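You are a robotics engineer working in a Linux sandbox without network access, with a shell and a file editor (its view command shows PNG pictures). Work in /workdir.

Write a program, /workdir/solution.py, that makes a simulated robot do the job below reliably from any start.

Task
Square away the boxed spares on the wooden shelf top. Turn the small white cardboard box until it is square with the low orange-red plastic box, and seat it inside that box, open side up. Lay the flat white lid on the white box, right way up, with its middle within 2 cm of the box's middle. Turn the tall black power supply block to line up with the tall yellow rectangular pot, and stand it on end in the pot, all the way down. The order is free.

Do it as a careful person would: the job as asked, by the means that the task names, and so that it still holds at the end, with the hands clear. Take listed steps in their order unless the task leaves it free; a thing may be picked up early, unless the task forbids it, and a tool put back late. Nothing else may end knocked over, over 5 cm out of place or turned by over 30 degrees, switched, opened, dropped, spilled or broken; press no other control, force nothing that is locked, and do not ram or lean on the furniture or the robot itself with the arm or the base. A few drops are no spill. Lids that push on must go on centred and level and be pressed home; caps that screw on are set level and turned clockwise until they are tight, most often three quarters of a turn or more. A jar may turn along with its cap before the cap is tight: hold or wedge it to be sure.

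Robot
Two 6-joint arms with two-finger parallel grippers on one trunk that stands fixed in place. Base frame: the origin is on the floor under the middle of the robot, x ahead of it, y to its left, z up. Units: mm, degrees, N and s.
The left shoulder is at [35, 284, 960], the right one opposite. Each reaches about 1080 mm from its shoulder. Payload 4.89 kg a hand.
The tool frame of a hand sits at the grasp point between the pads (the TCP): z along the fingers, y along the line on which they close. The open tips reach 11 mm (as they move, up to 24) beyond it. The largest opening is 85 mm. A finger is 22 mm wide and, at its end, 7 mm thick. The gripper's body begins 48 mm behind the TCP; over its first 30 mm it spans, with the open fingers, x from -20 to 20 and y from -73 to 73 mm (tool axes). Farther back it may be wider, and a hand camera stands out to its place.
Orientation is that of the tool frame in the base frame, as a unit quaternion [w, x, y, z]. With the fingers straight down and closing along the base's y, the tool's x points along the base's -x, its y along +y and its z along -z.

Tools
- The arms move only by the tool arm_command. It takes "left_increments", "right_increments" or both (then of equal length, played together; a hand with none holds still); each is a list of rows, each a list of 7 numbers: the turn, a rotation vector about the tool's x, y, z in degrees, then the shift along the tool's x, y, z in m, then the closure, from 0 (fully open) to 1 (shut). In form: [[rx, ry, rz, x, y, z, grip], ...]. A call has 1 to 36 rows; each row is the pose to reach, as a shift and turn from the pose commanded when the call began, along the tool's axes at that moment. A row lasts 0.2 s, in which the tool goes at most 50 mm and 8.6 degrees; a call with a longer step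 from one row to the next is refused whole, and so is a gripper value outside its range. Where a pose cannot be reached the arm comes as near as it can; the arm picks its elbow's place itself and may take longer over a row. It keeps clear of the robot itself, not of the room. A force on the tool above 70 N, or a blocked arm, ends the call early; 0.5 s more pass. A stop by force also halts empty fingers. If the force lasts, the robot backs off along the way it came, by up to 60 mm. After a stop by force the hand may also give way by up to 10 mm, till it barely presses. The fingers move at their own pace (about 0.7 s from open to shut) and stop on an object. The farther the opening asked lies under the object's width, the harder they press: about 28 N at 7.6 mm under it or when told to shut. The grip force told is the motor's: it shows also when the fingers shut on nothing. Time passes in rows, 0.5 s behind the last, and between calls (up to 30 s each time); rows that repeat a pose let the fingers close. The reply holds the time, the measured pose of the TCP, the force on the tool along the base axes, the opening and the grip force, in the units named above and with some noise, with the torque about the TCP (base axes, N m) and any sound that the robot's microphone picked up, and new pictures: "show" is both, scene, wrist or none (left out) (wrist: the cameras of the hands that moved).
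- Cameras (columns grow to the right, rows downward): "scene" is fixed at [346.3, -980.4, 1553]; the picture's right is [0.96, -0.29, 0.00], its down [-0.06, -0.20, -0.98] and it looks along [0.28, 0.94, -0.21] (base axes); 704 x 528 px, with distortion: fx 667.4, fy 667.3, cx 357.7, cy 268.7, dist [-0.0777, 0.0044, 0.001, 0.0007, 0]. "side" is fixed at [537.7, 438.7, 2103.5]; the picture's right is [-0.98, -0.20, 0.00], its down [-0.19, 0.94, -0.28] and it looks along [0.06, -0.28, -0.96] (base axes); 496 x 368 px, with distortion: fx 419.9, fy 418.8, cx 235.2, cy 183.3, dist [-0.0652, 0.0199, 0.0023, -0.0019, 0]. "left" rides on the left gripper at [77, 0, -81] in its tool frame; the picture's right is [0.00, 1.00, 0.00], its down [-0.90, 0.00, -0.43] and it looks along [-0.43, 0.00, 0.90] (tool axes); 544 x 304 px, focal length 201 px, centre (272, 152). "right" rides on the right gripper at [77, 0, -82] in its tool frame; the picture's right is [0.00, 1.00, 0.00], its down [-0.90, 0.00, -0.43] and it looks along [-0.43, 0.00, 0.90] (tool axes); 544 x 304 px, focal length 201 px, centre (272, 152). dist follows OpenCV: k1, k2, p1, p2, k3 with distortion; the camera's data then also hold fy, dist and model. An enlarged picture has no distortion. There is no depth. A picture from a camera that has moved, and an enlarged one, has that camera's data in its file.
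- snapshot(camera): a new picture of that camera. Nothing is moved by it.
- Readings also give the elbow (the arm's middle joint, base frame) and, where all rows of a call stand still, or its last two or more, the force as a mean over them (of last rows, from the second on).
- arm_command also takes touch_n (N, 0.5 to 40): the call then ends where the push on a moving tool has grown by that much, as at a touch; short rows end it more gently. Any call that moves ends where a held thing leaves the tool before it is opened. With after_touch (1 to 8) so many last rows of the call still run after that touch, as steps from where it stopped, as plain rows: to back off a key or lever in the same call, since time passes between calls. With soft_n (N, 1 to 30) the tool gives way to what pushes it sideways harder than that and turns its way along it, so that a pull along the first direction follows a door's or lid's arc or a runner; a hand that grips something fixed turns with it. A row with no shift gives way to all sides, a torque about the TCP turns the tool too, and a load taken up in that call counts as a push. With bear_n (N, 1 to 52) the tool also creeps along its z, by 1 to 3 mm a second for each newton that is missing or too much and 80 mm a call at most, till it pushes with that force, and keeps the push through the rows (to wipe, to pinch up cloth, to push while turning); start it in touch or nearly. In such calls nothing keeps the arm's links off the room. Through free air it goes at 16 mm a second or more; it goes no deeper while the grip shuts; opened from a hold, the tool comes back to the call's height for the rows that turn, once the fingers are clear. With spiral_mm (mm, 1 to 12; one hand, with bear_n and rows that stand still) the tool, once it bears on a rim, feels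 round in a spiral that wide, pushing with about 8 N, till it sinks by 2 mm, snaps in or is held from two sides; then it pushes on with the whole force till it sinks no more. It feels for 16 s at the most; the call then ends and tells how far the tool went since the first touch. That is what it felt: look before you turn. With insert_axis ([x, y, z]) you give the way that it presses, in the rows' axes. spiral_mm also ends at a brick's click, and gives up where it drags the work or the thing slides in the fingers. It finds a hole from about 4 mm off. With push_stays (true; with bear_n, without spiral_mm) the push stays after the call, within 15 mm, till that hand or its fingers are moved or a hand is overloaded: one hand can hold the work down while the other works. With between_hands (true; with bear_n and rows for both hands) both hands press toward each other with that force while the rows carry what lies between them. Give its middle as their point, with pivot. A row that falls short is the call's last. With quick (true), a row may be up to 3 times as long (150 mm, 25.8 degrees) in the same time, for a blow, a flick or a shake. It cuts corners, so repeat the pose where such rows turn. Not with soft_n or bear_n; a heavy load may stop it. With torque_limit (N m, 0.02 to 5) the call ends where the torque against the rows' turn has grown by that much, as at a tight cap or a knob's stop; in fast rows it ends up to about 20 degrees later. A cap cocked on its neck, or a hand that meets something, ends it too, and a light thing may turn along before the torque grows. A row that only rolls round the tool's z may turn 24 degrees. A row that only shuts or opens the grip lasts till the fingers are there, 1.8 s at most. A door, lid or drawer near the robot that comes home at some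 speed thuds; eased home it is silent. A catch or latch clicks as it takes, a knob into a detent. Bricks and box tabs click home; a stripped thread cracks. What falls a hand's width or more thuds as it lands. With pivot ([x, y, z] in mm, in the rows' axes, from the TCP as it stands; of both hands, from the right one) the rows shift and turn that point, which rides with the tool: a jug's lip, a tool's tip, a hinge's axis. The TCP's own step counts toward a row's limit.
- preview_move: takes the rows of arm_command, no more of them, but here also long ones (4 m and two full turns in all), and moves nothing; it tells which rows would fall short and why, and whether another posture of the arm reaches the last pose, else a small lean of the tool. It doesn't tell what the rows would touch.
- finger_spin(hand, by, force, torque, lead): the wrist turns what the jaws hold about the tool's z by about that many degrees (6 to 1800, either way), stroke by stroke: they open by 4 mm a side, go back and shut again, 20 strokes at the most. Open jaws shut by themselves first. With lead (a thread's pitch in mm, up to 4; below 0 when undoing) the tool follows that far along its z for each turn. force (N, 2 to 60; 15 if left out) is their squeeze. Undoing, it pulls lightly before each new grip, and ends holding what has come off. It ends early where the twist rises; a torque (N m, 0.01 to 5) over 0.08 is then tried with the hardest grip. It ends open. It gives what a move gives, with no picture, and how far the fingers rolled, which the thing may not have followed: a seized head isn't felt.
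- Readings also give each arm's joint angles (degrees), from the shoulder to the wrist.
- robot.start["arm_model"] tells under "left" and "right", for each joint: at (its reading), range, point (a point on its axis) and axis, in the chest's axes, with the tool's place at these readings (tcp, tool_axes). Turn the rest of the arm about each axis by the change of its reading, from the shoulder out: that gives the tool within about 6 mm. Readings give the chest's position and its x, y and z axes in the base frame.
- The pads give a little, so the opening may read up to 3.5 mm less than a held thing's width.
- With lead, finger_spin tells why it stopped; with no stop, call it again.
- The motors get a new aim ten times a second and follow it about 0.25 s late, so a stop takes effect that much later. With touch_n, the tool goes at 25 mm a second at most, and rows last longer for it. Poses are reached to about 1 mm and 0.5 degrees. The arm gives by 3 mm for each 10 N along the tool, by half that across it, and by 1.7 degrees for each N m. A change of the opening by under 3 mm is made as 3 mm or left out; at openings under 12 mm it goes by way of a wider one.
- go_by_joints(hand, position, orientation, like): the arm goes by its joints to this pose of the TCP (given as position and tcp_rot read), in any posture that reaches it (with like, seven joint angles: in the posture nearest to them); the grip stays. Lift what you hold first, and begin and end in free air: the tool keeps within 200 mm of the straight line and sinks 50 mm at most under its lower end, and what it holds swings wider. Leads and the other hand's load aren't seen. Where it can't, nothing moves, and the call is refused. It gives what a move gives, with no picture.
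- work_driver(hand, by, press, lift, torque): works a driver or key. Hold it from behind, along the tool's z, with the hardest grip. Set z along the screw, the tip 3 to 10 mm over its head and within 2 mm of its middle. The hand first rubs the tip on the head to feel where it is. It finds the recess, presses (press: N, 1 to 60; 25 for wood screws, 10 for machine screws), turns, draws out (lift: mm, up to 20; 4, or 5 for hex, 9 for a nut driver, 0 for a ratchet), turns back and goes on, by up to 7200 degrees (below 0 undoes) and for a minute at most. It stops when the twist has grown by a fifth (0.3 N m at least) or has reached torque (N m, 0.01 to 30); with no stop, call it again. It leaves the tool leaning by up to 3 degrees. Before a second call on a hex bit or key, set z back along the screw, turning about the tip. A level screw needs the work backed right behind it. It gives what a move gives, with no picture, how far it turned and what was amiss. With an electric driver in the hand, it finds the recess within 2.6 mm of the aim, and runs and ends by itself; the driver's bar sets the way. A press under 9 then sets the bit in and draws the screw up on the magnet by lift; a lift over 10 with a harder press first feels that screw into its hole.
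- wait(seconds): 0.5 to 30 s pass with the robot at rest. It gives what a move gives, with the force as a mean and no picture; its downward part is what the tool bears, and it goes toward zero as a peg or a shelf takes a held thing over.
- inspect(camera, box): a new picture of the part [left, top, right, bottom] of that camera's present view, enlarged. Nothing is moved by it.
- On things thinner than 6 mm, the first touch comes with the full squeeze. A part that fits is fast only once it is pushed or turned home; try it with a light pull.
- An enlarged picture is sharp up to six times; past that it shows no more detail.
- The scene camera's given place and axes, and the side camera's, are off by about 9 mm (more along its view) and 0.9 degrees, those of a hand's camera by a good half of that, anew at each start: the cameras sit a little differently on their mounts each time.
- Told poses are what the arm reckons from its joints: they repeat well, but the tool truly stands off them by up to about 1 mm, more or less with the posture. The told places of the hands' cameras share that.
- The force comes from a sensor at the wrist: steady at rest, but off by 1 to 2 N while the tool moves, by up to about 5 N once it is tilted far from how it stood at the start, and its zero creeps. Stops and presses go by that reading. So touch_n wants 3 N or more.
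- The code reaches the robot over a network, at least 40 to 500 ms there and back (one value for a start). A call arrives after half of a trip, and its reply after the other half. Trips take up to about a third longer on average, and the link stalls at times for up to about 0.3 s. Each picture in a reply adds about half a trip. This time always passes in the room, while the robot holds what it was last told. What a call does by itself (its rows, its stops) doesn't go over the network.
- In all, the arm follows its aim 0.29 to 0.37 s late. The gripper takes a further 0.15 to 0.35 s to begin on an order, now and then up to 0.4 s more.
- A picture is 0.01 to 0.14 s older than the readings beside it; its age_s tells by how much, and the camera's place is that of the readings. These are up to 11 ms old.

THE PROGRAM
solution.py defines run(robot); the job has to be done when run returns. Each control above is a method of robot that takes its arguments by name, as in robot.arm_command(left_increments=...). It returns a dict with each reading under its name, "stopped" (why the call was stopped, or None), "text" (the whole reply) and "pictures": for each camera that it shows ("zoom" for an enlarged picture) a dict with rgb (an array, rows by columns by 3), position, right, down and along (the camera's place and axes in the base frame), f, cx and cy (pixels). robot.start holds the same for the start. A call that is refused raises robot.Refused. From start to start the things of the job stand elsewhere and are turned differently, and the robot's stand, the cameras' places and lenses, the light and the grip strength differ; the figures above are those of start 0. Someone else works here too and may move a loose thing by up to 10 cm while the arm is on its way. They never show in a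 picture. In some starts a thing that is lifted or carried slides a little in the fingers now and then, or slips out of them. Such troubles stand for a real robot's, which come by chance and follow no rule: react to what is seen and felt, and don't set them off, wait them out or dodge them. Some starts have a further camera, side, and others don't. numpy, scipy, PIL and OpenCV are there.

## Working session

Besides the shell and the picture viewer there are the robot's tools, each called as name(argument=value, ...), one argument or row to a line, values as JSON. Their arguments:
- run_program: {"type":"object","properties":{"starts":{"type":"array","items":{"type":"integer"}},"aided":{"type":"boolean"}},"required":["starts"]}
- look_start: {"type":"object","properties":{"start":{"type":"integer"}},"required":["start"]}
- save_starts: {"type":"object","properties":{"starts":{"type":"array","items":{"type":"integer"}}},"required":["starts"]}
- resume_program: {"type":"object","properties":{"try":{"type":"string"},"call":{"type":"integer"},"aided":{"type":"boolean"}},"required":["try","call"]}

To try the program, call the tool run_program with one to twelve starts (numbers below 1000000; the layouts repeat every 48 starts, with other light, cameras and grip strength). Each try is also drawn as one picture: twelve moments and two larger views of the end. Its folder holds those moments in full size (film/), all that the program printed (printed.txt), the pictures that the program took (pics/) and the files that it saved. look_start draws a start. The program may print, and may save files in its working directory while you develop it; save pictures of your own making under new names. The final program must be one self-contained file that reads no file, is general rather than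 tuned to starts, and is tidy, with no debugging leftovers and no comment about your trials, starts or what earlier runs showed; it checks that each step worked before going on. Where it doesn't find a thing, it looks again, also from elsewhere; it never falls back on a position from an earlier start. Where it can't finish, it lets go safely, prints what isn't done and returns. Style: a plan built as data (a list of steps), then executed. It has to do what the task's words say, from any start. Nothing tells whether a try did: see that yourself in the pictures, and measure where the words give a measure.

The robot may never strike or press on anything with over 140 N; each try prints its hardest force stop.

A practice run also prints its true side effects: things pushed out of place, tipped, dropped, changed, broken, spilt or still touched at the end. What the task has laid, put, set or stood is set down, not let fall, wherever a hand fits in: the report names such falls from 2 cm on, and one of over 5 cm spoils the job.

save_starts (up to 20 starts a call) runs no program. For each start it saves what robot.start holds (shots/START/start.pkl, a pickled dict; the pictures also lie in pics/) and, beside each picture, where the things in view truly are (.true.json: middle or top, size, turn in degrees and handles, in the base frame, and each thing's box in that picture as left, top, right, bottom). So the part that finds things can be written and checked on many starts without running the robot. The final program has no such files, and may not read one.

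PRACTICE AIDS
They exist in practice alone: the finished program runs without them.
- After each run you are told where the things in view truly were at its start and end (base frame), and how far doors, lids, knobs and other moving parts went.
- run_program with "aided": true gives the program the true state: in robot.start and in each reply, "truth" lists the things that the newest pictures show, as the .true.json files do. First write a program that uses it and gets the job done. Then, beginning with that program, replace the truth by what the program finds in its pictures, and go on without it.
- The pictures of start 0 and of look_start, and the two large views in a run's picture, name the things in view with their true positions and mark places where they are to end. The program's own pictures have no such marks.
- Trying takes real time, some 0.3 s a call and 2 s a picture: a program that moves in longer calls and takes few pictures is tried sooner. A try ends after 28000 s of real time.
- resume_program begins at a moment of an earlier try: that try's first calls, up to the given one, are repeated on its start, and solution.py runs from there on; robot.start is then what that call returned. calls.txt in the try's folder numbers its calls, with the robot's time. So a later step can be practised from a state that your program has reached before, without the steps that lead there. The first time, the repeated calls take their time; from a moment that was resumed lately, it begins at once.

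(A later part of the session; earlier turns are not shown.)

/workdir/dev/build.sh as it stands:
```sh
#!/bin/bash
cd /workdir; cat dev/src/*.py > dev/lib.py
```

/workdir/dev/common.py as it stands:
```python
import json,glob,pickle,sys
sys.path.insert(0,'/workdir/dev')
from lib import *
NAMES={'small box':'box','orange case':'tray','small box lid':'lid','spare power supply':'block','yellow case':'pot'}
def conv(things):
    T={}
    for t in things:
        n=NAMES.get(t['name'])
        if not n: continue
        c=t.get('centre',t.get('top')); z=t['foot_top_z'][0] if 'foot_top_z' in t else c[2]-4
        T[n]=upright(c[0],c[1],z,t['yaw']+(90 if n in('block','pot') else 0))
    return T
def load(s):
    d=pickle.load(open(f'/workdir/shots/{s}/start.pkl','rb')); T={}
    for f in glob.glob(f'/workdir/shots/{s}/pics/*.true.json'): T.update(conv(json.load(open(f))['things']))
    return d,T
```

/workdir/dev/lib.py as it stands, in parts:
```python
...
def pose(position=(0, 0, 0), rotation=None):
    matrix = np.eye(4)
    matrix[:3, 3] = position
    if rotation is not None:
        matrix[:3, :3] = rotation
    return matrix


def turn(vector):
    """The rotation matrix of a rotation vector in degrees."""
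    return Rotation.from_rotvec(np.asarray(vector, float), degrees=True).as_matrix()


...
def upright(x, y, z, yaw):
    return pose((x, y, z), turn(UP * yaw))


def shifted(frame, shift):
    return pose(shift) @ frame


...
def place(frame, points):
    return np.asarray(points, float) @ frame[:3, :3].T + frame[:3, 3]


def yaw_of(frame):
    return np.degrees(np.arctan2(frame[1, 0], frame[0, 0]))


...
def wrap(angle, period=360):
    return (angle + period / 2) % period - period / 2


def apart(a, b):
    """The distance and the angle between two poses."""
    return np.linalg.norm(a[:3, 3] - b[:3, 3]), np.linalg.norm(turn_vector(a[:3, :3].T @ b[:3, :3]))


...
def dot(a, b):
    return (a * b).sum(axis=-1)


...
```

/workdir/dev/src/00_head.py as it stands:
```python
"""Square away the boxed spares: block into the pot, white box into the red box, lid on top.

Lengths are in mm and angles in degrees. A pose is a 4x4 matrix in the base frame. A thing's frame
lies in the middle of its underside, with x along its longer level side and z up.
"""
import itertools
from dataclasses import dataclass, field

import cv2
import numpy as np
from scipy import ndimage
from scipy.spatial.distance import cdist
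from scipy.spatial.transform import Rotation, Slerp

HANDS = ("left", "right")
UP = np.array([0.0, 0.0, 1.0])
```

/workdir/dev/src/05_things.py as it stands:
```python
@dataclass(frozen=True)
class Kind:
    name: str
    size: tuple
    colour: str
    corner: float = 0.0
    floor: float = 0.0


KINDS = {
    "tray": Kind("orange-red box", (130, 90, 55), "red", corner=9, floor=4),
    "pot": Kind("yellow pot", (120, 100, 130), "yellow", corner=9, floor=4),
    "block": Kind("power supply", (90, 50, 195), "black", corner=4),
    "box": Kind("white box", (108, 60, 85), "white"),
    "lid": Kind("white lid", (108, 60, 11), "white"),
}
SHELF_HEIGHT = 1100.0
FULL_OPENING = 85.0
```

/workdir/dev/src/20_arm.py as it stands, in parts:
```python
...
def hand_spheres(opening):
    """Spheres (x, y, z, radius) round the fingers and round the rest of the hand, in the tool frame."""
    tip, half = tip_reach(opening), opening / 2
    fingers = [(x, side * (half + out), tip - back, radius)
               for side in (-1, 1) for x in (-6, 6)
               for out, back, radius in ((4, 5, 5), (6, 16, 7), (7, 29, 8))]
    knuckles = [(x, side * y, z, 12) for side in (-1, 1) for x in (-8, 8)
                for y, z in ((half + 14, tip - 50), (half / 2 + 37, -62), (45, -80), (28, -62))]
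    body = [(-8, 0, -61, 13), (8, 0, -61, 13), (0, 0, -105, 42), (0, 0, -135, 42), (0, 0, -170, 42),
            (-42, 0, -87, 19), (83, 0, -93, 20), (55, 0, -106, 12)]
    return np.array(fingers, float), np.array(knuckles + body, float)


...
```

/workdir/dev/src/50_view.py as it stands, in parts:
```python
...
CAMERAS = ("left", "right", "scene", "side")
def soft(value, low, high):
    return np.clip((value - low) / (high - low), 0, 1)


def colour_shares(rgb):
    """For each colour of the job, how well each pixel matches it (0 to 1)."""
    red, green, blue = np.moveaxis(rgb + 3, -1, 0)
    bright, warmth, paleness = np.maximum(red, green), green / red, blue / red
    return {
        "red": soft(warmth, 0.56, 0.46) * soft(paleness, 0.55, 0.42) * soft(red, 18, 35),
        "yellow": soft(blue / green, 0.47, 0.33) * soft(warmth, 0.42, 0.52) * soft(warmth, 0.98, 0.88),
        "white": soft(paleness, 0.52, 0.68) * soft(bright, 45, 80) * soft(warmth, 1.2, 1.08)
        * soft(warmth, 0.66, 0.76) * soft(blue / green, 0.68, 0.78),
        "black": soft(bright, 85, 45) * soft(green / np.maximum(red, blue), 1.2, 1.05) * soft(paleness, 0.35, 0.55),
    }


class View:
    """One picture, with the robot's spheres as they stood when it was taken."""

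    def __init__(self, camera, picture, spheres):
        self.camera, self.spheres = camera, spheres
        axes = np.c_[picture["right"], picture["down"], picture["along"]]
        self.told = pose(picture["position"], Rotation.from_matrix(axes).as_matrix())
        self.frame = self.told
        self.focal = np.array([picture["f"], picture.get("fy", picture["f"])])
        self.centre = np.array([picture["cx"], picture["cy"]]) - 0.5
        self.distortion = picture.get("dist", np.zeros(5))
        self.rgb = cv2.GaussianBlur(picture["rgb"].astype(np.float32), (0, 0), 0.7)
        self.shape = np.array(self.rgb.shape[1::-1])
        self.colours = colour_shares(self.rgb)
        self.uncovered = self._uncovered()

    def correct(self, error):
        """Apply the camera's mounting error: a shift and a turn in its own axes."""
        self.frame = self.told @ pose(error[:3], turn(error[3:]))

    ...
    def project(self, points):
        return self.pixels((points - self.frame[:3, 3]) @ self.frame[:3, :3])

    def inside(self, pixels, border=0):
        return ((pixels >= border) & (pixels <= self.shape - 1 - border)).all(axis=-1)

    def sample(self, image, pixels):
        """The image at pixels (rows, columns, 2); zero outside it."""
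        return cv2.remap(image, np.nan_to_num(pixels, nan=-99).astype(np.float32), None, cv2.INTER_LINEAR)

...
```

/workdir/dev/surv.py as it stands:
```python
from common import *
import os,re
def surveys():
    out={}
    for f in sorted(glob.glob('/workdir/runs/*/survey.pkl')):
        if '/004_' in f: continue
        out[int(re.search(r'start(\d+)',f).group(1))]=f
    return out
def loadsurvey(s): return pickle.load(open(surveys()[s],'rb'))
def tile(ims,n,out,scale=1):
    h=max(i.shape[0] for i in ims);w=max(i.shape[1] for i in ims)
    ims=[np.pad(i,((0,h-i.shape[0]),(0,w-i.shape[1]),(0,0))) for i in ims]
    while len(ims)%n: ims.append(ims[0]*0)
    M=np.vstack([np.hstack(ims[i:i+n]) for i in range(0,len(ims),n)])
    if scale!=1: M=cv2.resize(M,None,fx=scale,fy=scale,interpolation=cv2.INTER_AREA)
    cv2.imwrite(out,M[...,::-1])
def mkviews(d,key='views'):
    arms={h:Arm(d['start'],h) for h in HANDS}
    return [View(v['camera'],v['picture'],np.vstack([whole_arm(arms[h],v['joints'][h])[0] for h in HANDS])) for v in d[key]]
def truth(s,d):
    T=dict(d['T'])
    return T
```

View /workdir/dev/t.png

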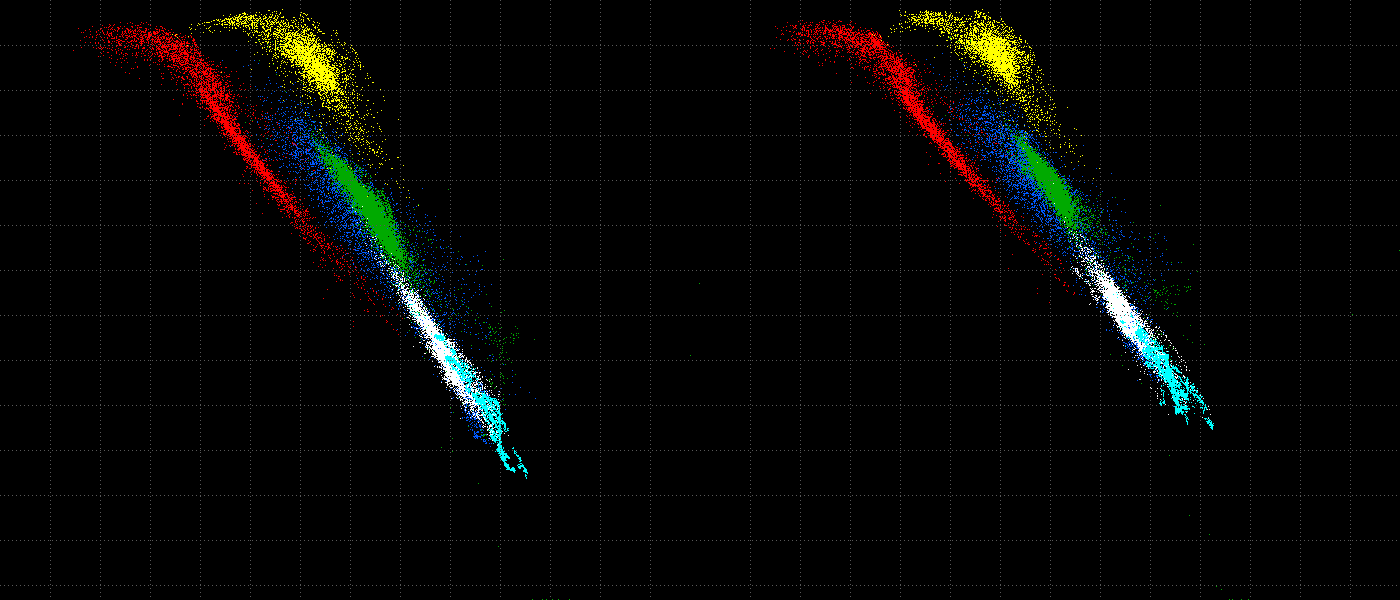

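```bash
cd /workdir/dev; python3 - <<'E'
import re
s=open('src/50_view.py').read()
a=s.index('def colour_shares'); b=s.index('class View')
s=s[:a]+'''def wood_colour(rgb):
    """The usual colour of the wood in a picture, or None where it shows too little of it."""
    red, green, blue = rgb[::3, ::3].reshape(-1, 3).T + 3
    hue = (green - 0.62 * blue) / red
    wooden = (red > 90) & (blue > 0.3 * red) & (blue < 0.6 * red) & (hue > 0.4) & (hue < 0.52)
    return np.median([red[wooden], green[wooden], blue[wooden]], axis=1) if wooden.mean() > 0.08 else None


def colour_shares(rgb, wood):
    """For each colour of the job, how well each pixel matches it (0 to 1), judged beside the wood."""
    red, green, blue = np.moveaxis((rgb + 3) * (WOOD / wood).astype(np.float32), -1, 0)
    hue, paleness = (green - 0.62 * blue) / red, blue / red
    return {
        "red": soft(hue, 0.39, 0.34) * soft(paleness, 0.6, 0.5) * soft(red, 28, 42),
        "yellow": soft(paleness, 0.32, 0.24) * soft(hue, 0.37, 0.42) * soft(red, 35, 55),
        "white": soft(paleness, 0.5, 0.6) * soft(red, 55, 80) * soft(hue, 0.33, 0.38) * soft(hue, 0.53, 0.48),
        "black": np.maximum(soft(red, 70, 48), soft(red, 165, 110) * soft(paleness, 0.55, 0.65))
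        * soft(hue, 0.6, 0.52) * soft(paleness, 0.12, 0.22),
    }


'''+s[b:]
s=s.replace('''"side")
''','''"side")
WOOD = np.array([190.0, 135.0, 80.0])
''',1)
s=s.replace("def __init__(self, camera, picture, spheres):","def __init__(self, camera, picture, spheres, last_wood=WOOD):")
s=s.replace("        self.colours = colour_shares(self.rgb)\n","""        wood = wood_colour(self.rgb)
        self.wood = last_wood if wood is None else wood
        self.colours = colour_shares(self.rgb, self.wood)
""")
open('src/50_view.py','w').write(s)
s=open('src/20_arm.py').read()
s=s.replace("(half / 2 + 37, -62), (45, -80), (28, -62))]","(half / 2 + 39, -60), (half / 2 + 33, -75), (35, -82),\n                             (28, -62))]")
open('src/20_arm.py','w').write(s)
s=open('src/05_things.py').read()
a=s.index('@dataclass'); b=s.index('SHELF_HEIGHT')
s='''@dataclass(frozen=True)
class Kind:
    """What a thing looks like. levels gives its outline as (height, inset) pairs, corner its upright edges' radius."""
    name: str
    size: tuple
    colour: str
    levels: tuple
    corner: float = 0.0
    floor: float = 0.0


KINDS = {
    "tray": Kind("orange-red box", (130, 90, 55), "red", ((0, 2.5), (3, 0), (54.5, 0), (55, 0.5)), corner=10, floor=4),
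    "pot": Kind("yellow pot", (120, 100, 130), "yellow", ((0, 2.5), (3, 0), (129.5, 0), (130, 0.5)), corner=10, floor=4),
    "block": Kind("power supply", (90, 50, 195), "black",
                  ((0, 4), (1.2, 1.2), (4, 0), (191, 0), (193.8, 1.2), (195, 4)), corner=4),
    "box": Kind("white box", (108, 60, 85), "white", ((0, 0), (85, 0))),
    "lid": Kind("white lid", (108, 60, 11), "white", ((10, 0), (11, 0))),
}
'''+s[b:]
open('src/05_things.py','w').write(s)
E
cat > src/55_fit.py <<'E'
# ---------------------------------------------------------------- fitting outlines

RESTING = (20, 20, 0.15, 0.1, 0.1, 15)
STEADY = (1.5, 1.5, 0.15, 0.1, 0.1, 1)
LOOSE = (12, 12, 12, 10, 10, 10)
VIEW_JITTER = (0.4, 0.4, 0.4, 0.05, 0.05, 0.05)


@functools.cache
def outline_corners(kind):
    """The corner points of a thing's convex hull, in its own frame."""
    angles = np.radians([0, 30, 60, 90] if kind.corner else [45])
    arc = np.c_[np.cos(angles), np.sin(angles)]
    return np.array([(*(signs * (np.array(kind.size[:2]) / 2 - kind.corner + (kind.corner - inset) * along)), height)
                     for height, inset in kind.levels for signs in np.array([(1, 1), (1, -1), (-1, 1), (-1, -1)])
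                     for along in arc])


def behind_box(eye, points, frame, size, margin=0.0):
    """Which points a box that stands on frame hides from the eye."""
    half = np.asarray(size) / 2
    start = (eye - frame[:3, 3]) @ frame[:3, :3] - UP * half
    rays = (points - eye) @ frame[:3, :3] + 1e-9
    a, b = (-half - margin - start) / rays, (half + margin - start) / rays
    near, far = np.minimum(a, b).max(axis=-1), np.maximum(a, b).min(axis=-1)
    return (near < far) & (near < 1) & (far > 0)


def outline(view, name, things):
    """Points on the visible outline of a thing in a view: in its own frame, as pixels, and their outward normals."""
    corners = outline_corners(KINDS[name])
    pixels = view.project(place(things[name], corners))
    ahead = np.isfinite(pixels[:, 0])
    points, normals = [np.zeros((0, 3))], [np.zeros((0, 2))]
    if ahead.all():
        hull = cv2.convexHull(pixels.astype(np.float32), returnPoints=False)[:, 0]
        for a, b in zip(hull, np.roll(hull, 1)):
            along = pixels[b] - pixels[a]
            count = int(min(np.linalg.norm(corners[b] - corners[a]) / 5, np.linalg.norm(along) / 2))
            if count >= 2:
                normal = np.array([along[1], -along[0]]) / np.linalg.norm(along)
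                points.append(np.linspace(corners[a], corners[b], count + 2)[1:-1])
                normals.append(np.tile(normal * np.sign(normal @ (pixels[a] - pixels.mean(axis=0))), (count, 1)))
    points, normals = np.vstack(points), np.vstack(normals)
    world = place(things[name], points)
    pixels = view.project(world)
    seen = view.inside(pixels, 4)
    if seen.any():
        seen &= view.sample(view.uncovered, pixels[None])[0] > 0.9
    for other, frame in things.items():
        if other != name:
            seen &= ~behind_box(view.frame[:3, 3], world, frame, KINDS[other].size, 0.8)
    return points[seen], pixels[seen], normals[seen]


def find_edges(view, colour, pixels, normals, reach):
    """Where the colour ends along each normal, in pixels from the given point, and how plainly (0 to 1)."""
    span = int(np.ceil(reach.max())) + 7
    offsets = np.arange(-span, span + 1)
    lines = pixels[:, None] + offsets[:, None] * normals[:, None]
    sideways = normals[:, None, ::-1] * (1, -1)
    rgb = np.mean([view.sample(view.rgb, lines + step * sideways) for step in (-1.5, 0, 1.5)], axis=0)
    share = view.sample(view.colours[colour], lines)
    change = np.linalg.norm(np.gradient(rgb, axis=1), axis=-1) / (np.linalg.norm(rgb, axis=-1) + 120)
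    within = np.max([np.roll(share, shift, axis=1) for shift in (1, 2, 3, 4)], axis=0)
    beyond = np.mean([np.roll(share, -shift, axis=1) for shift in (2, 3, 4)], axis=0)
    peak = (change >= np.roll(change, 1, axis=1)) & (change > np.roll(change, -1, axis=1))
    plainness = peak * view.inside(lines, 2) * within * (1 - 0.7 * beyond) * change / (change + 0.02) * (change > 0.008)
    nearness = (np.abs(offsets) <= reach[:, None] + 0.5) / (1 + 0.5 * (offsets / reach[:, None]) ** 2)
    rows, best = np.arange(len(pixels)), np.clip((plainness * nearness).argmax(axis=1), 1, 2 * span - 1)
    before, at, after = (change[rows, best + step] for step in (-1, 0, 1))
    finer = np.clip((before - after) / np.minimum(2 * (before - 2 * at + after), -1e-9), -0.5, 0.5)
    return offsets[best] + finer, plainness[rows, best] * (nearness[rows, best] > 0)


@dataclass
class Calibration:
    """The cameras' mounting errors (six numbers each) and, last, the shelf top's offset from its nominal height."""
    values: np.ndarray = field(default_factory=lambda: np.zeros(25))
    spread: np.ndarray = field(default_factory=lambda: np.diag(
        np.r_[[3.5] * 3, [0.4] * 3, [3.5] * 3, [0.4] * 3, [9] * 3, [0.8] * 3, [9] * 3, [0.8] * 3, 2.0] ** 2))

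    @staticmethod
    def slot(camera):
        return 6 * CAMERAS.index(camera) + np.arange(6)

    def apply(self, views):
        for view in views:
            view.correct(self.values[self.slot(view.camera)])


@dataclass
class Fit:
    things: dict
    calibration: Calibration
    support: dict
    evidence: dict
    doubt: dict


def fit_outlines(views, things, freedoms, calibration, reaches=(14, 9, 6, 4, 2.5, 2.5)):
    """Adjust the things named in freedoms, and the calibration, till the outlines lie on the pictures' edges.

    freedoms gives, for each such thing, how far it may be off (shifts, then turns, along the base axes).
    reaches tells how far edges are looked for in each round. The result holds, for each thing, the share of its
    outline that lies on an edge (support), the number of such points (evidence) and the doubt left about its place.
    """
    names = list(freedoms)
    thing_slots = {name: 25 + 6 * index + np.arange(6) for index, name in enumerate(names)}
    view_slots = 25 + 6 * len(names) + np.arange(7 * len(views)).reshape(-1, 7)
    sigmas = np.r_[np.ravel(list(freedoms.values())), np.tile([*VIEW_JITTER, 0.4], len(views))]
    prior = block_diag(np.linalg.inv(calibration.spread), np.diag(sigmas ** -2.0))
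    state = np.zeros(len(prior))

    def posed():
        for view, slots in zip(views, view_slots):
            slot = calibration.slot(view.camera)
            view.correct(calibration.values[slot] + state[slot] + state[slots[:6]] * (view.camera in HANDS))
        return {**things, **{name: pose(things[name][:3, 3] + state[slots[:3]] + UP * state[24],
                                        turn(state[slots[3:]]) @ things[name][:3, :3])
                             for name, slots in thing_slots.items()}}

    for reach in reaches:
        now, edges = posed(), []
        for (view, slots), name in itertools.product(zip(views, view_slots), names):
            points, pixels, normals = outline(view, name, now)
            if len(points):
                scale = view.focal[0] / ((place(now[name], points) - view.frame[:3, 3]) @ view.frame[:3, 2])
                offsets, plainness = find_edges(view, KINDS[name].colour, pixels, normals, np.maximum(reach * scale, 2))
                edges.append((view, slots, name, points, pixels + offsets[:, None] * normals, normals, scale, plainness))
        for _ in range(3):
            now, matrix, vector = posed(), prior.copy(), -prior @ state
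            hits, counts = dict.fromkeys(names, 0.0), dict.fromkeys(names, 0)
            for view, slots, name, points, found, normals, scale, plainness in edges:
                world = place(now[name], points)
                local = (world - view.frame[:3, 3]) @ view.frame[:3, :3]
                misses = np.nan_to_num(dot(found - view.pixels(local), normals) - state[slots[6]], nan=99)
                slope = np.c_[normals, -dot(normals, local[:, :2]) / local[:, 2]] * scale[:, None]
                pull = slope @ view.frame[:3, :3].T
                by_camera = -np.c_[slope, np.radians(np.cross(local, slope))]
                jacobian = np.c_[by_camera, by_camera * (view.camera in HANDS), np.ones(len(points)),
                                 pull, np.radians(np.cross(world - now[name][:3, 3], pull)), pull[:, 2]]
                noise = np.hypot(0.4, 0.4 * scale) * np.where((points[:, 2] < 4) & (name != "lid"), 2.5, 1)
                tolerance = np.hypot(1.2 * noise, 0.25 * reach * scale)
                weights = plainness / (1 + (misses / tolerance) ** 2) ** 2 / (2 * noise) ** 2
                index = np.r_[calibration.slot(view.camera), slots, thing_slots[name], 24]
                matrix[np.ix_(index, index)] += jacobian.T @ (weights[:, None] * jacobian)
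                vector[index] += jacobian.T @ (weights * misses)
                hits[name] += (soft(plainness, 0.05, 0.3) * (np.abs(misses) < np.hypot(1.0, 1.5 * scale))).sum()
                counts[name] += len(points)
            state += np.linalg.solve(matrix, vector)
    spread, now = np.linalg.inv(matrix), posed()
    drift = np.diag(np.r_[np.tile([0.1, 0.1, 0.1, 0.015, 0.015, 0.015], 4), 0.05] ** 2)
    calibration.apply(views)
    return Fit(now, Calibration(calibration.values + state[:25], spread[:25, :25] + drift),
               {name: hits[name] / (counts[name] + 10) for name in names}, hits,
               {name: np.sqrt(np.diag(spread)[slots[:2]].sum()) for name, slots in thing_slots.items()})


# ---------------------------------------------------------------- searching

SEARCH_STEP = 5.0


def likely_poses(views, name, others, height, around, radius, count=4, size=None):
    """The upright poses on a level at height that best explain the thing's colour in all views, with their scores."""
    size = size or KINDS[name].size
    steps = np.arange(-radius, radius + 1, SEARCH_STEP)
    ground = np.dstack([*np.meshgrid(steps + around[0], steps + around[1], indexing="ij"), np.zeros((len(steps),) * 2)])
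    layers = []
    for share in (0.2, 0.55, 0.9) if size[2] > 20 else (1,):
        points = ground + UP * (height + share * size[2])
        total, weight = np.zeros(ground.shape[:2]), np.full(ground.shape[:2], 0.4)
        for view in views:
            pixels = view.project(points)
            seen = view.sample(view.uncovered, pixels)
            for other, frame in others.items():
                seen = seen * ~behind_box(view.frame[:3, 3], points, frame, KINDS[other].size)
            total += seen * view.sample(view.colours[KINDS[name].colour], pixels)
            weight += seen
        layers.append((total / weight) ** 2)
    solid = np.mean(layers, axis=0).astype(np.float32)
    x, y = np.mgrid[-22:23, -22:23] * SEARCH_STEP
    yaws, scores = np.arange(0, 180, 7.5), []
    for yaw in np.radians(yaws):
        excess = np.maximum(abs(x * np.cos(yaw) + y * np.sin(yaw)) - size[0] / 2,
                            abs(y * np.cos(yaw) - x * np.sin(yaw)) - size[1] / 2)
        inner = soft(excess, 2.5, -2.5)
        ring = (1 - inner) * soft(excess, 24, 18)
        scores.append(cv2.filter2D(solid, -1, inner / inner.sum() - ring / ring.sum(), borderType=cv2.BORDER_CONSTANT))
    scores, found = np.array(scores), []
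    for _ in range(count):
        turned, row, column = np.unravel_index(scores.argmax(), scores.shape)
        if scores[turned, row, column] < 0.08:
            break
        found.append((scores[turned, row, column], upright(*ground[row, column, :2], height, yaws[turned])))
        near = np.linalg.norm(ground - ground[row, column], axis=-1) < 40
        scores[(abs(wrap(yaws - yaws[turned], 180)) < 40)[:, None, None] & near] = 0
    return found


E
sed -i 's/^import itertools/import functools\nimport itertools/; s/^from scipy.spatial.distance/from scipy.linalg import block_diag\nfrom scipy.spatial.distance/' src/00_head.py; ./build.sh
cat > t_det.py <<'E'
from surv import *
import time
def err(A,B): return (*(A[:2,3]-B[:2,3]).round(1),round(wrap(yaw_of(A)-yaw_of(B),180),1))
def fe(e): return '(%.1f %.1f %.1f)'%e
for s in surveys():
    d=loadsurvey(s); V=mkviews(d); T=d['T']; H=V[4:]; t0=time.time()
    found={}; cal=Calibration(); o=f'{s:2d}'
    for n in KINDS:
        L=likely_poses(H,n,found,1100,T['tray'][:2,3]+30,500)
        R=[]
        for sc,P in L:
            f=fit_outlines(H,{**found,n:P},{n:RESTING},cal); R.append((f.support[n],sc,f.things[n]))
        R.sort(key=lambda r:-r[0]-r[1]); found[n]=R[0][2]
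        alt=[r for r in R if apart(r[2],R[0][2])[0]>15]
        o+=f' {n} {R[0][1]:.2f}/{R[0][0]:.2f}'+(f'[{alt[0][1]:.2f}/{alt[0][0]:.2f}]' if alt else '')
    f=fit_outlines(H,found,dict.fromkeys(found,RESTING),cal)
    print(o,round(time.time()-t0,1)); print('   ',' '.join(f'{fe(err(f.things[n],T[n]))} {f.support[n]:.2f}' for n in T and KINDS if n in T),'top',f.calibration.values[24].round(1))
E
python3 t_det.py
```

```text
 0 tray 0.55/0.84 pot 0.35/0.87[0.33/0.32] block 0.38/0.56[0.28/0.26] box 0.45/0.88[0.40/0.31] lid 0.66/0.91[0.37/0.40] 2.2
    (2.8 1.9 0.6) 0.66 (5.6 -3.8 -0.4) 0.57 (2.6 3.7 0.3) 0.85 (-0.2 5.1 0.5) 0.90 top -0.6
11 tray 0.56/0.81[0.47/0.39] pot 0.41/0.51[0.37/0.37] block 0.34/0.60[0.30/0.36] box 0.53/0.94[0.39/0.31] lid 0.76/0.97[0.38/0.40] 2.2
    (3.2 -1.4 -0.0) 0.80 (4.8 17.4 -37.7) 0.54 (1.5 -0.2 -0.1) 0.93 (1.0 -0.4 -0.2) 0.97 top -0.3
14 tray 0.45/0.78[0.37/0.41] pot 0.38/0.72[0.35/0.23] block 0.44/0.91[0.31/0.50] box 0.57/0.93[0.39/0.29] lid 0.49/0.79[0.33/0.19] 2.3
    (-2.1 4.8 1.5) 0.64 (4.7 1.2 -0.0) 0.83 (1.7 1.3 3.2) 0.87 (-0.7 3.9 -0.2) 0.91 (-2.6 5.6 0.1) 0.96 top 0.6
 2 tray 0.65/0.82[0.45/0.37] pot 0.33/0.84[0.33/0.47] block 0.29/0.69[0.40/0.34] box 0.48/0.93[0.39/0.32] lid 0.65/0.93[0.36/0.15] 2.3
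    (-2.5 2.6 0.4) 0.52 (4.0 -0.3 0.2) 0.83 (2.9 -2.1 2.9) 0.59 (-2.5 1.9 0.4) 0.93 (-4.5 0.4 0.2) 0.92 top 0.5
21 tray 0.63/0.81[0.46/0.36] pot 0.38/0.72[0.36/0.27] block 0.35/0.81[0.27/0.25] box 0.52/0.95[0.41/0.36] lid 0.76/0.97[0.43/0.18] 2.2
    (0.1 1.6 0.2) 0.75 (2.4 -0.6 0.2) 0.83 (3.4 -1.8 -0.1) 0.67 (-0.7 1.0 0.5) 0.93 (-1.3 1.0 0.0) 0.95 top -0.3
28 tray 0.57/0.83[0.46/0.43] pot 0.46/0.79[0.42/0.51] block 0.33/0.66[0.37/0.46] box 0.53/0.86[0.36/0.27] lid 0.66/0.94[0.39/0.32] 2.1
    (1.0 -2.9 -0.5) 0.66 (2.2 -4.3 1.5) 0.81 (8.1 -8.9 47.8) 0.52 (-2.1 1.3 -0.1) 0.80 (-3.6 2.4 -0.0) 0.94 top 0.1
 3 tray 0.56/0.57[0.41/0.33] pot 0.33/0.75[0.31/0.31] block 0.47/0.75[0.35/0.23] box 0.53/0.90[0.41/0.39] lid 0.71/0.96[0.39/0.43] 2.3
    (1.7 -5.9 0.5) 0.55 (2.6 -2.0 -0.1) 0.80 (5.5 -2.8 1.3) 0.75 (0.6 -1.8 -0.1) 0.88 (-2.9 -2.8 0.4) 0.85 top -0.2
30 tray 0.20/0.54[0.29/0.30] pot 0.32/0.84 block 0.46/0.82[0.30/0.41] box 0.41/0.88[0.43/0.10] lid 0.77/0.97[0.50/0.07] 2.2
    (-1.7 2.0 -0.7) 0.74 (-0.6 -3.1 0.1) 0.90 (-1.4 0.5 0.8) 0.83 (1.7 2.2 0.3) 0.88 (-0.9 4.1 0.1) 0.96 top 0.3
31 tray 0.55/0.81[0.42/0.40] pot 0.32/0.87[0.33/0.57] block 0.26/0.31[0.28/0.26] box 0.49/0.82[0.42/0.33] lid 0.72/0.97[0.46/0.35] 2.2
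    (-1.5 3.0 1.2) 0.55 (2.4 -2.8 -0.4) 0.87 (-45.6 -232.0 18.0) 0.29 (0.9 0.1 0.8) 0.81 (-1.0 0.5 0.2) 0.97 top 0.5
 5 tray 0.58/0.85[0.45/0.41] pot 0.36/0.72[0.35/0.26] block 0.34/0.46[0.28/0.37] box 0.52/0.92[0.40/0.29] lid 0.68/0.95[0.40/0.50] 2.3
    (1.3 2.1 0.2) 0.58 (0.1 3.7 0.7) 0.59 (4.5 1.9 -0.3) 0.49 (0.8 1.3 1.0) 0.91 (0.7 2.1 0.2) 0.90 top -1.0
 8 tray 0.61/0.82[0.45/0.39] pot 0.36/0.83 block 0.27/0.75[0.28/0.30] box 0.55/0.87[0.39/0.30] lid 0.66/0.94[0.38/0.35] 2.2
    (0.4 -0.3 -0.4) 0.68 (2.6 -1.2 0.5) 0.81 (11.0 -9.0 1.5) 0.71 (0.2 2.7 0.6) 0.77 (-0.0 4.0 0.1) 0.86 top -0.3
 9 tray 0.61/0.90[0.44/0.36] pot 0.38/0.84[0.34/0.59] block 0.39/0.86[0.31/0.30] box 0.41/0.94[0.37/0.40] lid 0.72/0.97[0.38/0.50] 2.2
    (-3.1 0.4 0.7) 0.69 (1.6 -2.9 -0.2) 0.88 (1.3 -5.7 -2.1) 0.86 (2.7 -0.3 -0.5) 0.88 (0.8 2.3 -0.2) 0.88 top -0.3
```

```bash
cd /workdir/dev; cat >> surv.py <<'E'
def draw(v,things,names=None,reach=4,k=1):
    im=cv2.resize(np.clip(v.rgb,0,255).astype(np.uint8),None,fx=k,fy=k,interpolation=cv2.INTER_CUBIC)
    for n in names or things:
        p,px,nr=outline(v,n,things)
        if not len(p): continue
        sc=v.focal[0]/((place(things[n],p)-v.frame[:3,3])@v.frame[:3,2])
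        o,q=find_edges(v,KINDS[n].colour,px,nr,np.maximum(reach*sc,2))
        for a,b,c in zip(px,px+o[:,None]*nr,q):
            cv2.circle(im,tuple(np.round((a+.5)*k-.5).astype(int)),1,(0,255,0),-1)
            if c>0.1: cv2.circle(im,tuple(np.round((b+.5)*k-.5).astype(int)),1,(255,0,255),-1)
    return im
def err(A,B): return (*(A[:2,3]-B[:2,3]).round(1),round(wrap(yaw_of(A)-yaw_of(B),180),1))
def fe(e): return '(%.1f %.1f %.1f)'%e
E
cat > t_ov.py <<'E'
from surv import *
ims=[]
for s in (9,3,21):
    d=loadsurvey(s); V=mkviews(d); Z=mkviews(d,'zooms'); T=d['T']
    f=fit_outlines(V[4:]+Z,T,dict.fromkeys(T,(.3,.3,.15,.1,.1,.3)),Calibration())
    print(f.calibration.values[[*range(12),24]].round(2),{n:round(x,2) for n,x in f.support.items()})
    f.calibration.apply(Z)
    ims+=[draw(v,f.things) for v,z in zip(Z,d['zooms']) if z['thing'] in('tray','pot','block')][:4]
tile(ims,3,'t.png')
E
python3 t_ov.py
```

```text
[ 4.05  3.87  6.39 -0.06  0.13  0.08 -1.05 -2.48 -2.31 -0.17 -0.07 -0.52
 -0.34] {'box': np.float32(0.88), 'tray': np.float32(0.73), 'lid': np.float32(0.92), 'block': np.float32(0.87), 'pot': np.float32(0.88)}
[ 1.55  2.12  4.9   0.2  -0.12  0.05 -3.69 -0.46  3.99  0.02 -0.43 -0.15
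  0.09] {'box': np.float32(0.87), 'tray': np.float32(0.72), 'lid': np.float32(0.96), 'block': np.float32(0.79), 'pot': np.float32(0.8)}
[-0.74  2.9  -1.49  0.32 -0.25 -0.05 -1.4   0.24 -2.8  -0.08  0.4  -0.57
  0.16] {'box': np.float32(0.95), 'tray': np.float32(0.68), 'lid': np.float32(0.89), 'block': np.float32(0.73), 'pot': np.float32(0.81)}
```

View /workdir/dev/t.png

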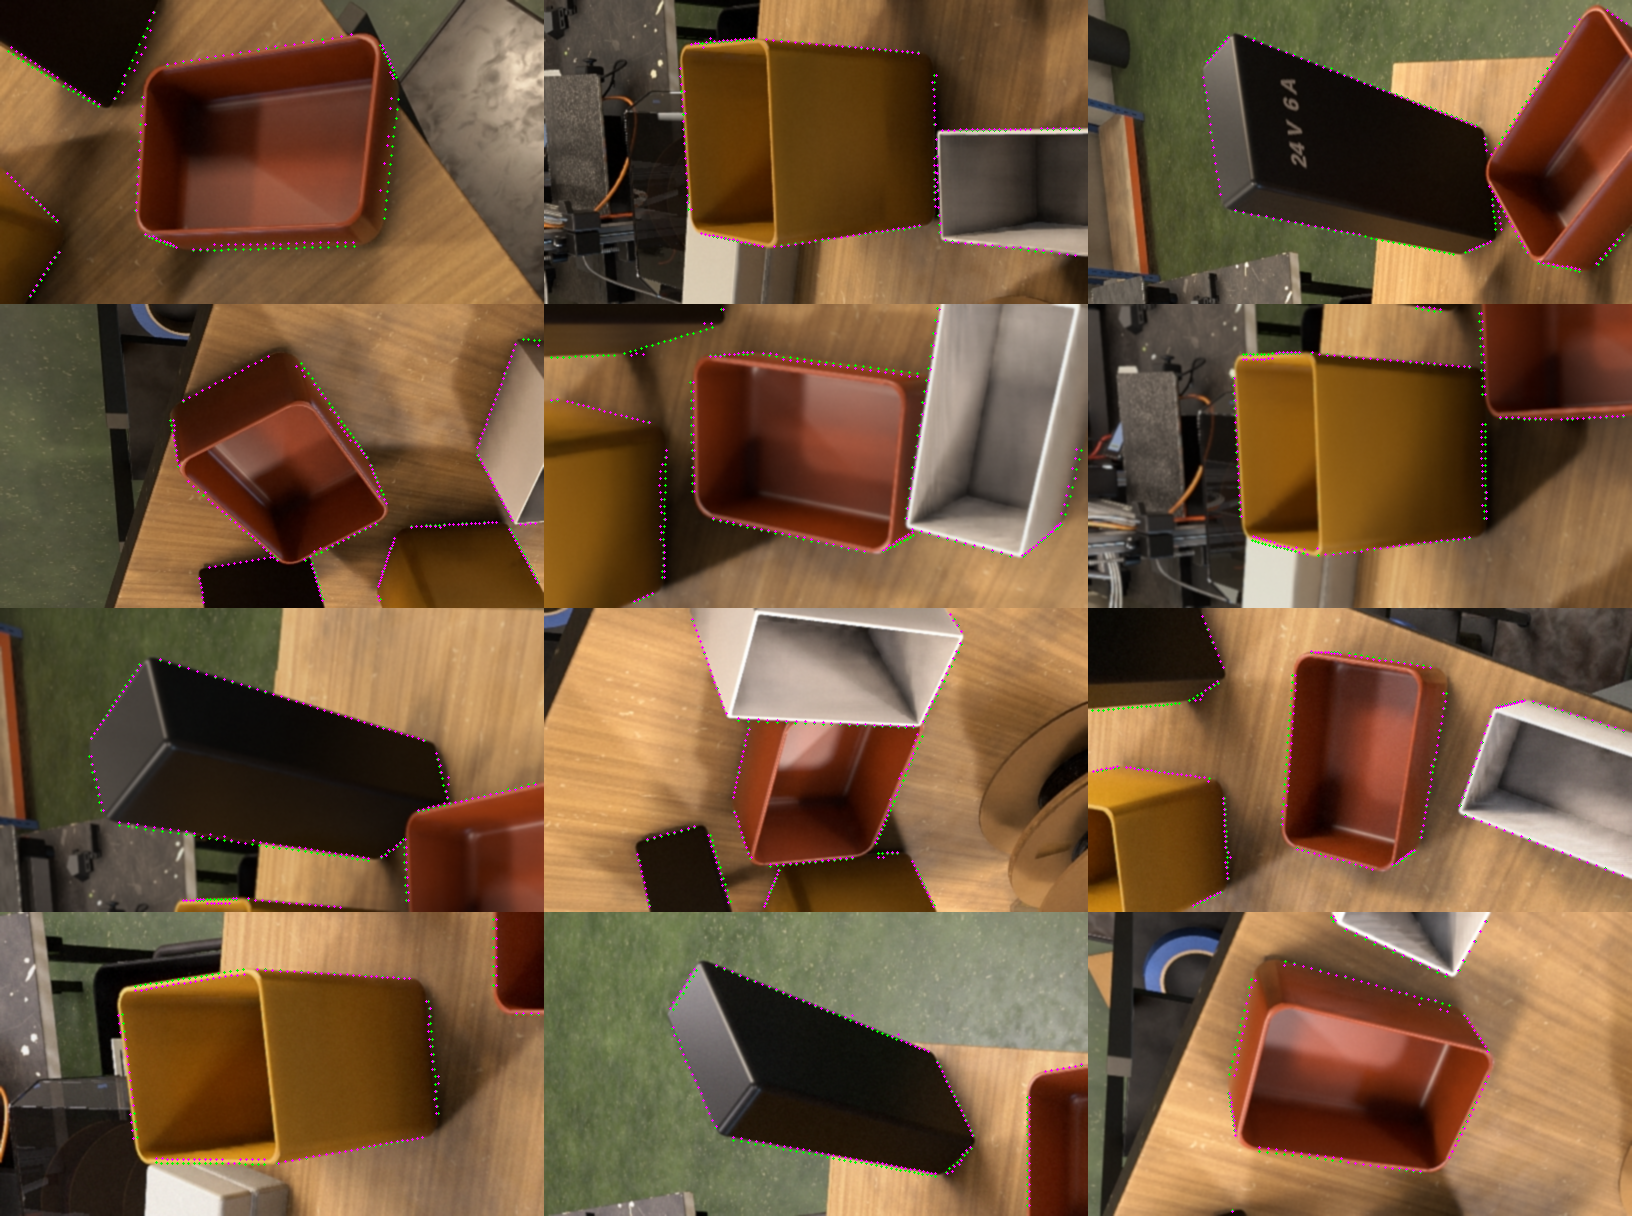

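```bash
cd /workdir/dev; cat > t_shape.py <<'E'
from surv import *
import collections
G=collections.defaultdict(list); sup=collections.defaultdict(list); E=[]
for s in surveys():
    d=loadsurvey(s); V=mkviews(d); Z=mkviews(d,'zooms'); T=d['T']
    f=fit_outlines(V[4:]+Z,T,dict.fromkeys(T,(.3,.3,.15,.1,.1,.3)),Calibration())
    f.calibration.apply(Z+V)
    for n in T: sup[n].append(f.support[n])
    for kind,L in (('zoom',Z),('wide',V[4:])):
      for v in L:
        for n in T:
            p,px,nr=outline(v,n,f.things)
            if not len(p): continue
            W=place(f.things[n],p)
            sc=v.focal[0]/((W-v.frame[:3,3])@v.frame[:3,2])
            o,q=find_edges(v,KINDS[n].colour,px,nr,np.maximum(5*sc,2)); H=KINDS[n].size[2]; S=KINDS[n].size
            for a,b,c in zip(p,o/sc,q):
                if c<0.15: continue
                side='end' if S[0]/2-abs(a[0])<S[1]/2-abs(a[1]) else 'long'
                g='top '+side if a[2]>H-4.5 else 'foot '+side if a[2]<4.5 else 'up%d'%int(a[2]/H*3)
                G[n,g,kind].append(b)
for k in sorted(G):
    if k[2]=='zoom': print(k[:2],len(G[k]),np.percentile(G[k],[25,50,75]).round(2),'wide',np.percentile(G[k[0],k[1],'wide'],[25,50,75]).round(2))
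print({n:np.mean(x).round(2) for n,x in sup.items()})
E
python3 t_shape.py
```

```text
('block', 'foot end') 188 [-0.98 -0.19  0.7 ] wide [-2.05 -1.13 -0.3 ]
('block', 'foot long') 362 [-0.75 -0.47  0.24] wide [-2.19 -1.04 -0.11]
('block', 'top end') 179 [-0.5  -0.12  0.42] wide [-0.85 -0.17  0.88]
('block', 'top long') 391 [-0.46 -0.17  0.14] wide [-0.82 -0.07  0.94]
('block', 'up0') 665 [-1.08 -0.51 -0.22] wide [-2.69 -1.92 -1.28]
('block', 'up1') 607 [-0.78 -0.41 -0.11] wide [-2.34 -1.72 -1.08]
('block', 'up2') 557 [-0.8  -0.32 -0.01] wide [-1.93 -1.23 -0.41]
('box', 'foot end') 214 [-0.6   0.03  0.53] wide [-0.6   0.06  1.09]
('box', 'foot long') 494 [-0.51 -0.02  0.26] wide [-0.61  0.08  0.82]
('box', 'top end') 598 [-0.62 -0.21  0.13] wide [0.3  0.87 1.59]
('box', 'top long') 809 [-0.59 -0.43 -0.14] wide [0.32 0.66 1.19]
('box', 'up0') 299 [-0.83 -0.37  0.03] wide [-1.16 -0.4   0.32]
('box', 'up1') 365 [-0.83 -0.36  0.06] wide [-0.69 -0.18  0.31]
('box', 'up2') 388 [-0.87 -0.35  0.07] wide [-0.47 -0.05  0.47]
('lid', 'top end') 559 [-0.39  0.04  0.34] wide [0.07 0.55 1.14]
('lid', 'top long') 965 [-0.23  0.27  2.09] wide [0.12 0.71 1.48]
('pot', 'foot end') 477 [-1.51 -0.72 -0.03] wide [-1.88 -0.81 -0.17]
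('pot', 'foot long') 608 [-1.42 -0.77 -0.01] wide [-1.43 -0.65 -0.02]
('pot', 'top end') 493 [-0.7  -0.14  0.39] wide [-2.6  -1.59  1.92]
('pot', 'top long') 493 [-0.83 -0.2   0.1 ] wide [-2.48 -1.38  1.87]
('pot', 'up0') 539 [-0.61 -0.23  0.07] wide [-1.9  -1.01 -0.47]
('pot', 'up1') 554 [-0.5  -0.2   0.02] wide [-1.66 -0.92 -0.44]
('pot', 'up2') 446 [-0.32 -0.03  0.57] wide [-1.35 -0.34  0.67]
('tray', 'foot end') 297 [-2.3  -0.86 -0.42] wide [-2.51 -1.53 -0.39]
('tray', 'foot long') 654 [-1.81 -0.73 -0.3 ] wide [-2.64 -1.47 -0.35]
('tray', 'top end') 754 [-1.16 -0.5  -0.03] wide [-3.88 -2.86 -1.58]
('tray', 'top long') 1033 [-1.07 -0.59 -0.18] wide [-3.69 -2.82 -1.6 ]
('tray', 'up0') 207 [-1.54 -0.76 -0.29] wide [-2.3  -1.62 -0.78]
('tray', 'up1') 305 [-1.28 -0.61 -0.06] wide [-2.03 -1.24 -0.21]
('tray', 'up2') 235 [-0.98 -0.49  0.03] wide [-2.62 -1.    0.12]
{'box': np.float32(0.88), 'tray': np.float32(0.69), 'lid': np.float32(0.89), 'block': np.float32(0.75), 'pot': np.float32(0.84)}
```

```bash
cd /workdir/dev; python3 - <<'E'
s=open('src/55_fit.py').read()
s=s.replace('''    change = np.linalg.norm(np.gradient(rgb, axis=1), axis=-1) / (np.linalg.norm(rgb, axis=-1) + 120)
''','''    slopes = np.gradient(rgb * (WOOD / view.wood), axis=1)
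    change = -slopes @ CONTRASTS[colour] if colour in CONTRASTS else 0.25 * np.linalg.norm(slopes, axis=-1)
''')
s=s.replace('''change / (change + 0.02) * (change > 0.008)''','''change / (abs(change) + 2.5) * (change > 0.6)''')
s=s.replace('''0.05, 0.05)
''','''0.05, 0.05)
CONTRASTS = {"red": np.array([0.9, -2, 1.24]), "yellow": np.array([0, 0.59, -1]), "white": np.array([-0.42, 0, 1])}
''',1)
s=s.replace("for shift in (1, 2, 3, 4)], axis=0)\n    beyond","for shift in (1, 2, 3, 4, 6)], axis=0)\n    beyond")
s=s.replace("span = int(np.ceil(reach.max())) + 7","span = int(np.ceil(reach.max())) + 8")
s=s.replace("np.arange(7 * len(views)).reshape(-1, 7)","np.arange((6 + len(names)) * len(views)).reshape(len(views), -1)")
s=s.replace("np.tile([*VIEW_JITTER, 0.4], len(views))","np.tile([*VIEW_JITTER] + [0.5] * len(names), len(views))")
s=s.replace("edges.append((view, slots, name,","own = slots[[*range(6), 6 + names.index(name)]]\n                edges.append((view, own, name,")
open('src/55_fit.py','w').write(s)
E
./build.sh; python3 t_shape.py
```

```text
('block', 'foot end') 168 [-0.76 -0.14  0.24] wide [-1.17 -0.5  -0.09]
('block', 'foot long') 310 [-0.74 -0.55 -0.07] wide [-1.42 -0.74 -0.22]
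('block', 'top end') 174 [-0.4  -0.15  0.12] wide [-0.85 -0.15  0.58]
('block', 'top long') 383 [-0.4  -0.19  0.08] wide [-0.54 -0.06  0.9 ]
('block', 'up0') 642 [-0.77 -0.5  -0.22] wide [-1.78 -1.28 -0.76]
('block', 'up1') 602 [-0.65 -0.43 -0.14] wide [-1.61 -1.21 -0.73]
('block', 'up2') 549 [-0.7  -0.38 -0.06] wide [-1.49 -1.   -0.45]
('box', 'foot end') 213 [-0.36  0.15  0.46] wide [-0.37  0.07  0.52]
('box', 'foot long') 492 [-0.26 -0.01  0.23] wide [-0.94 -0.17  0.29]
('box', 'top end') 598 [-0.47 -0.17 -0.03] wide [0.38 0.77 1.35]
('box', 'top long') 786 [-0.46 -0.37 -0.16] wide [0.3  0.61 1.02]
('box', 'up0') 299 [-0.69 -0.38  0.05] wide [-1.1  -0.33  0.34]
('box', 'up1') 364 [-0.67 -0.37 -0.05] wide [-0.6  -0.16  0.33]
('box', 'up2') 387 [-0.73 -0.43 -0.08] wide [-0.53 -0.1   0.32]
('lid', 'top end') 560 [-0.28 -0.09  0.18] wide [0.11 0.45 0.85]
('lid', 'top long') 962 [-0.11  0.12  2.17] wide [0.18 0.56 1.06]
('pot', 'foot end') 476 [-1.61 -1.12 -0.3 ] wide [-2.96 -1.98 -1.19]
('pot', 'foot long') 576 [-1.64 -1.19 -0.81] wide [-2.64 -1.79 -0.92]
('pot', 'top end') 492 [-0.71 -0.1   0.58] wide [-2.13 -1.58 -0.91]
('pot', 'top long') 495 [-0.53  0.05  0.5 ] wide [-2.13 -1.5  -0.9 ]
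('pot', 'up0') 538 [-0.51 -0.19  0.13] wide [-1.76 -1.18 -0.55]
('pot', 'up1') 554 [-0.4  -0.15  0.09] wide [-1.43 -0.9  -0.42]
('pot', 'up2') 447 [-0.35 -0.08  0.29] wide [-1.49 -0.71 -0.1 ]
('tray', 'foot end') 289 [-1.43 -0.54 -0.21] wide [-2.1  -1.35 -0.34]
('tray', 'foot long') 674 [-1.13 -0.64 -0.22] wide [-2.65 -1.79 -0.92]
('tray', 'top end') 769 [-0.44 -0.19  0.05] wide [0.3  0.69 1.15]
('tray', 'top long') 1035 [-0.55 -0.28 -0.04] wide [0.2  0.58 1.1 ]
('tray', 'up0') 209 [-1.09 -0.49 -0.1 ] wide [-2.29 -1.18 -0.09]
('tray', 'up1') 303 [-0.66 -0.3  -0.  ] wide [-1.77 -0.96 -0.14]
('tray', 'up2') 233 [-0.7  -0.35 -0.01] wide [-0.99 -0.33  0.25]
{'box': np.float64(0.93), 'tray': np.float64(0.89), 'lid': np.float64(0.94), 'block': np.float64(0.79), 'pot': np.float64(0.92)}
```

```bash
cd /workdir/dev; python3 - <<'E'
s=open('src/05_things.py').read()
s=s.replace('((0, 2.5), (3, 0), (54.5, 0), (55, 0.5))','((0, 3), (3.5, 0), (54.5, 0), (55, 0.5))').replace('((0, 2.5), (3, 0), (129.5, 0), (130, 0.5))','((0, 4), (4.5, 0), (129.5, 0), (130, 0.5))').replace('((10, 0), (11, 0))','((9, 0), (11, 0))')
open('src/05_things.py','w').write(s)
s=open('src/55_fit.py').read()
s=s.replace('''np.where((points[:, 2] < 4) & (name != "lid"), 2.5, 1)''','''np.where(points[:, 2] < FOOT_HEIGHT, 2.5, 1)''')
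s=s.replace("VIEW_JITTER =","FOOT_HEIGHT = 10\nVIEW_JITTER =",1)
open('src/55_fit.py','w').write(s)
E
./build.sh; cat > t_acc.py <<'E'
from surv import *
for mode in ('wide','both'):
  A=[]
  for s in surveys():
    d=loadsurvey(s); V=mkviews(d); Z=mkviews(d,'zooms'); T=d['T']
    rng=np.random.default_rng(s)
    T0={n:shifted(t,[*rng.normal(0,3,2),0]) for n,t in T.items()}
    f=fit_outlines(V[4:]+(Z if mode=='both' else []),T0,dict.fromkeys(T,RESTING),Calibration())
    E=[err(f.things[n],T[n]) for n in KINDS if n in T]; A+=E
    if mode=='both': print(s,' '.join(map(fe,E)),f.calibration.values[24].round(1),np.round(list(f.doubt.values()),1))
  print(mode,np.sqrt(np.mean(np.square(A),0)).round(2))
E
python3 t_acc.py
```

```text
wide [1.54 1.57 0.59]
0 (0.8 -0.2 0.4) (1.0 -2.3 -0.1) (0.7 0.5 -0.2) (0.3 1.0 0.1) 1.0 [1.6 1.6 2.  1.9]
11 (0.8 -0.1 -0.6) (-0.6 -0.3 -0.1) (1.7 0.8 -0.2) (2.4 0.4 -0.4) 0.4 [1.7 1.7 2.  2. ]
14 (0.9 3.2 0.5) (2.3 2.5 -0.2) (1.5 2.2 1.1) (-0.1 3.3 -0.0) (-1.2 4.3 0.1) 1.5 [1.6 1.6 1.8 1.7 1.7]
2 (-1.7 -0.1 -0.2) (-0.4 0.2 -0.0) (0.5 -1.3 0.4) (-2.2 1.9 0.2) (-2.4 1.0 0.1) 0.2 [1.1 1.1 1.5 1.6 1.3]
21 (0.6 0.5 -0.2) (0.8 -0.2 0.2) (0.5 -1.6 0.2) (-0.8 0.6 0.3) (-0.3 1.1 0.1) 0.2 [1.  1.  1.2 1.2 1.2]
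28 (-1.0 -1.6 -0.0) (-1.1 -1.8 -0.2) (-0.1 -2.9 0.6) (-1.3 -0.1 -0.2) (-2.4 1.0 0.0) -0.3 [0.9 0.8 1.3 1.2 1.1]
3 (1.7 -0.7 -0.3) (1.5 -1.5 -0.4) (2.4 -2.4 -0.0) (1.1 -0.6 -0.4) (-0.1 0.5 0.1) 0.7 [1.  1.  1.3 1.2 1.2]
30 (0.3 0.7 0.0) (-0.7 -0.1 0.4) (-0.8 1.1 -0.2) (0.8 1.9 0.3) (0.1 2.2 -0.1) 0.5 [0.8 0.8 1.  0.7 0.9]
31 (1.5 -0.5 0.1) (0.6 0.6 0.1) (0.2 -2.6 0.7) (0.9 0.8 0.4) (0.9 1.4 0.2) 0.2 [1.  1.  1.4 1.8 1.3]
5 (1.1 0.2 0.3) (1.1 1.2 0.0) (1.9 -1.1 -0.1) (-0.7 0.3 0.7) (-1.1 1.9 0.2) 0.2 [1.1 1.  1.3 1.3 1.2]
8 (1.8 -0.7 -0.6) (2.1 -0.7 -0.1) (2.7 -1.7 1.2) (0.7 0.6 0.5) (0.4 1.7 0.0) 1.1 [0.9 0.9 1.3 1.3 1.1]
9 (0.2 -0.3 -0.1) (0.5 -1.2 -0.7) (1.4 -2.1 -0.8) (1.9 -0.5 -0.3) (1.6 1.6 -0.2) 0.1 [0.8 0.9 1.1 1.1 1. ]
both [1.29 1.53 0.39]
```

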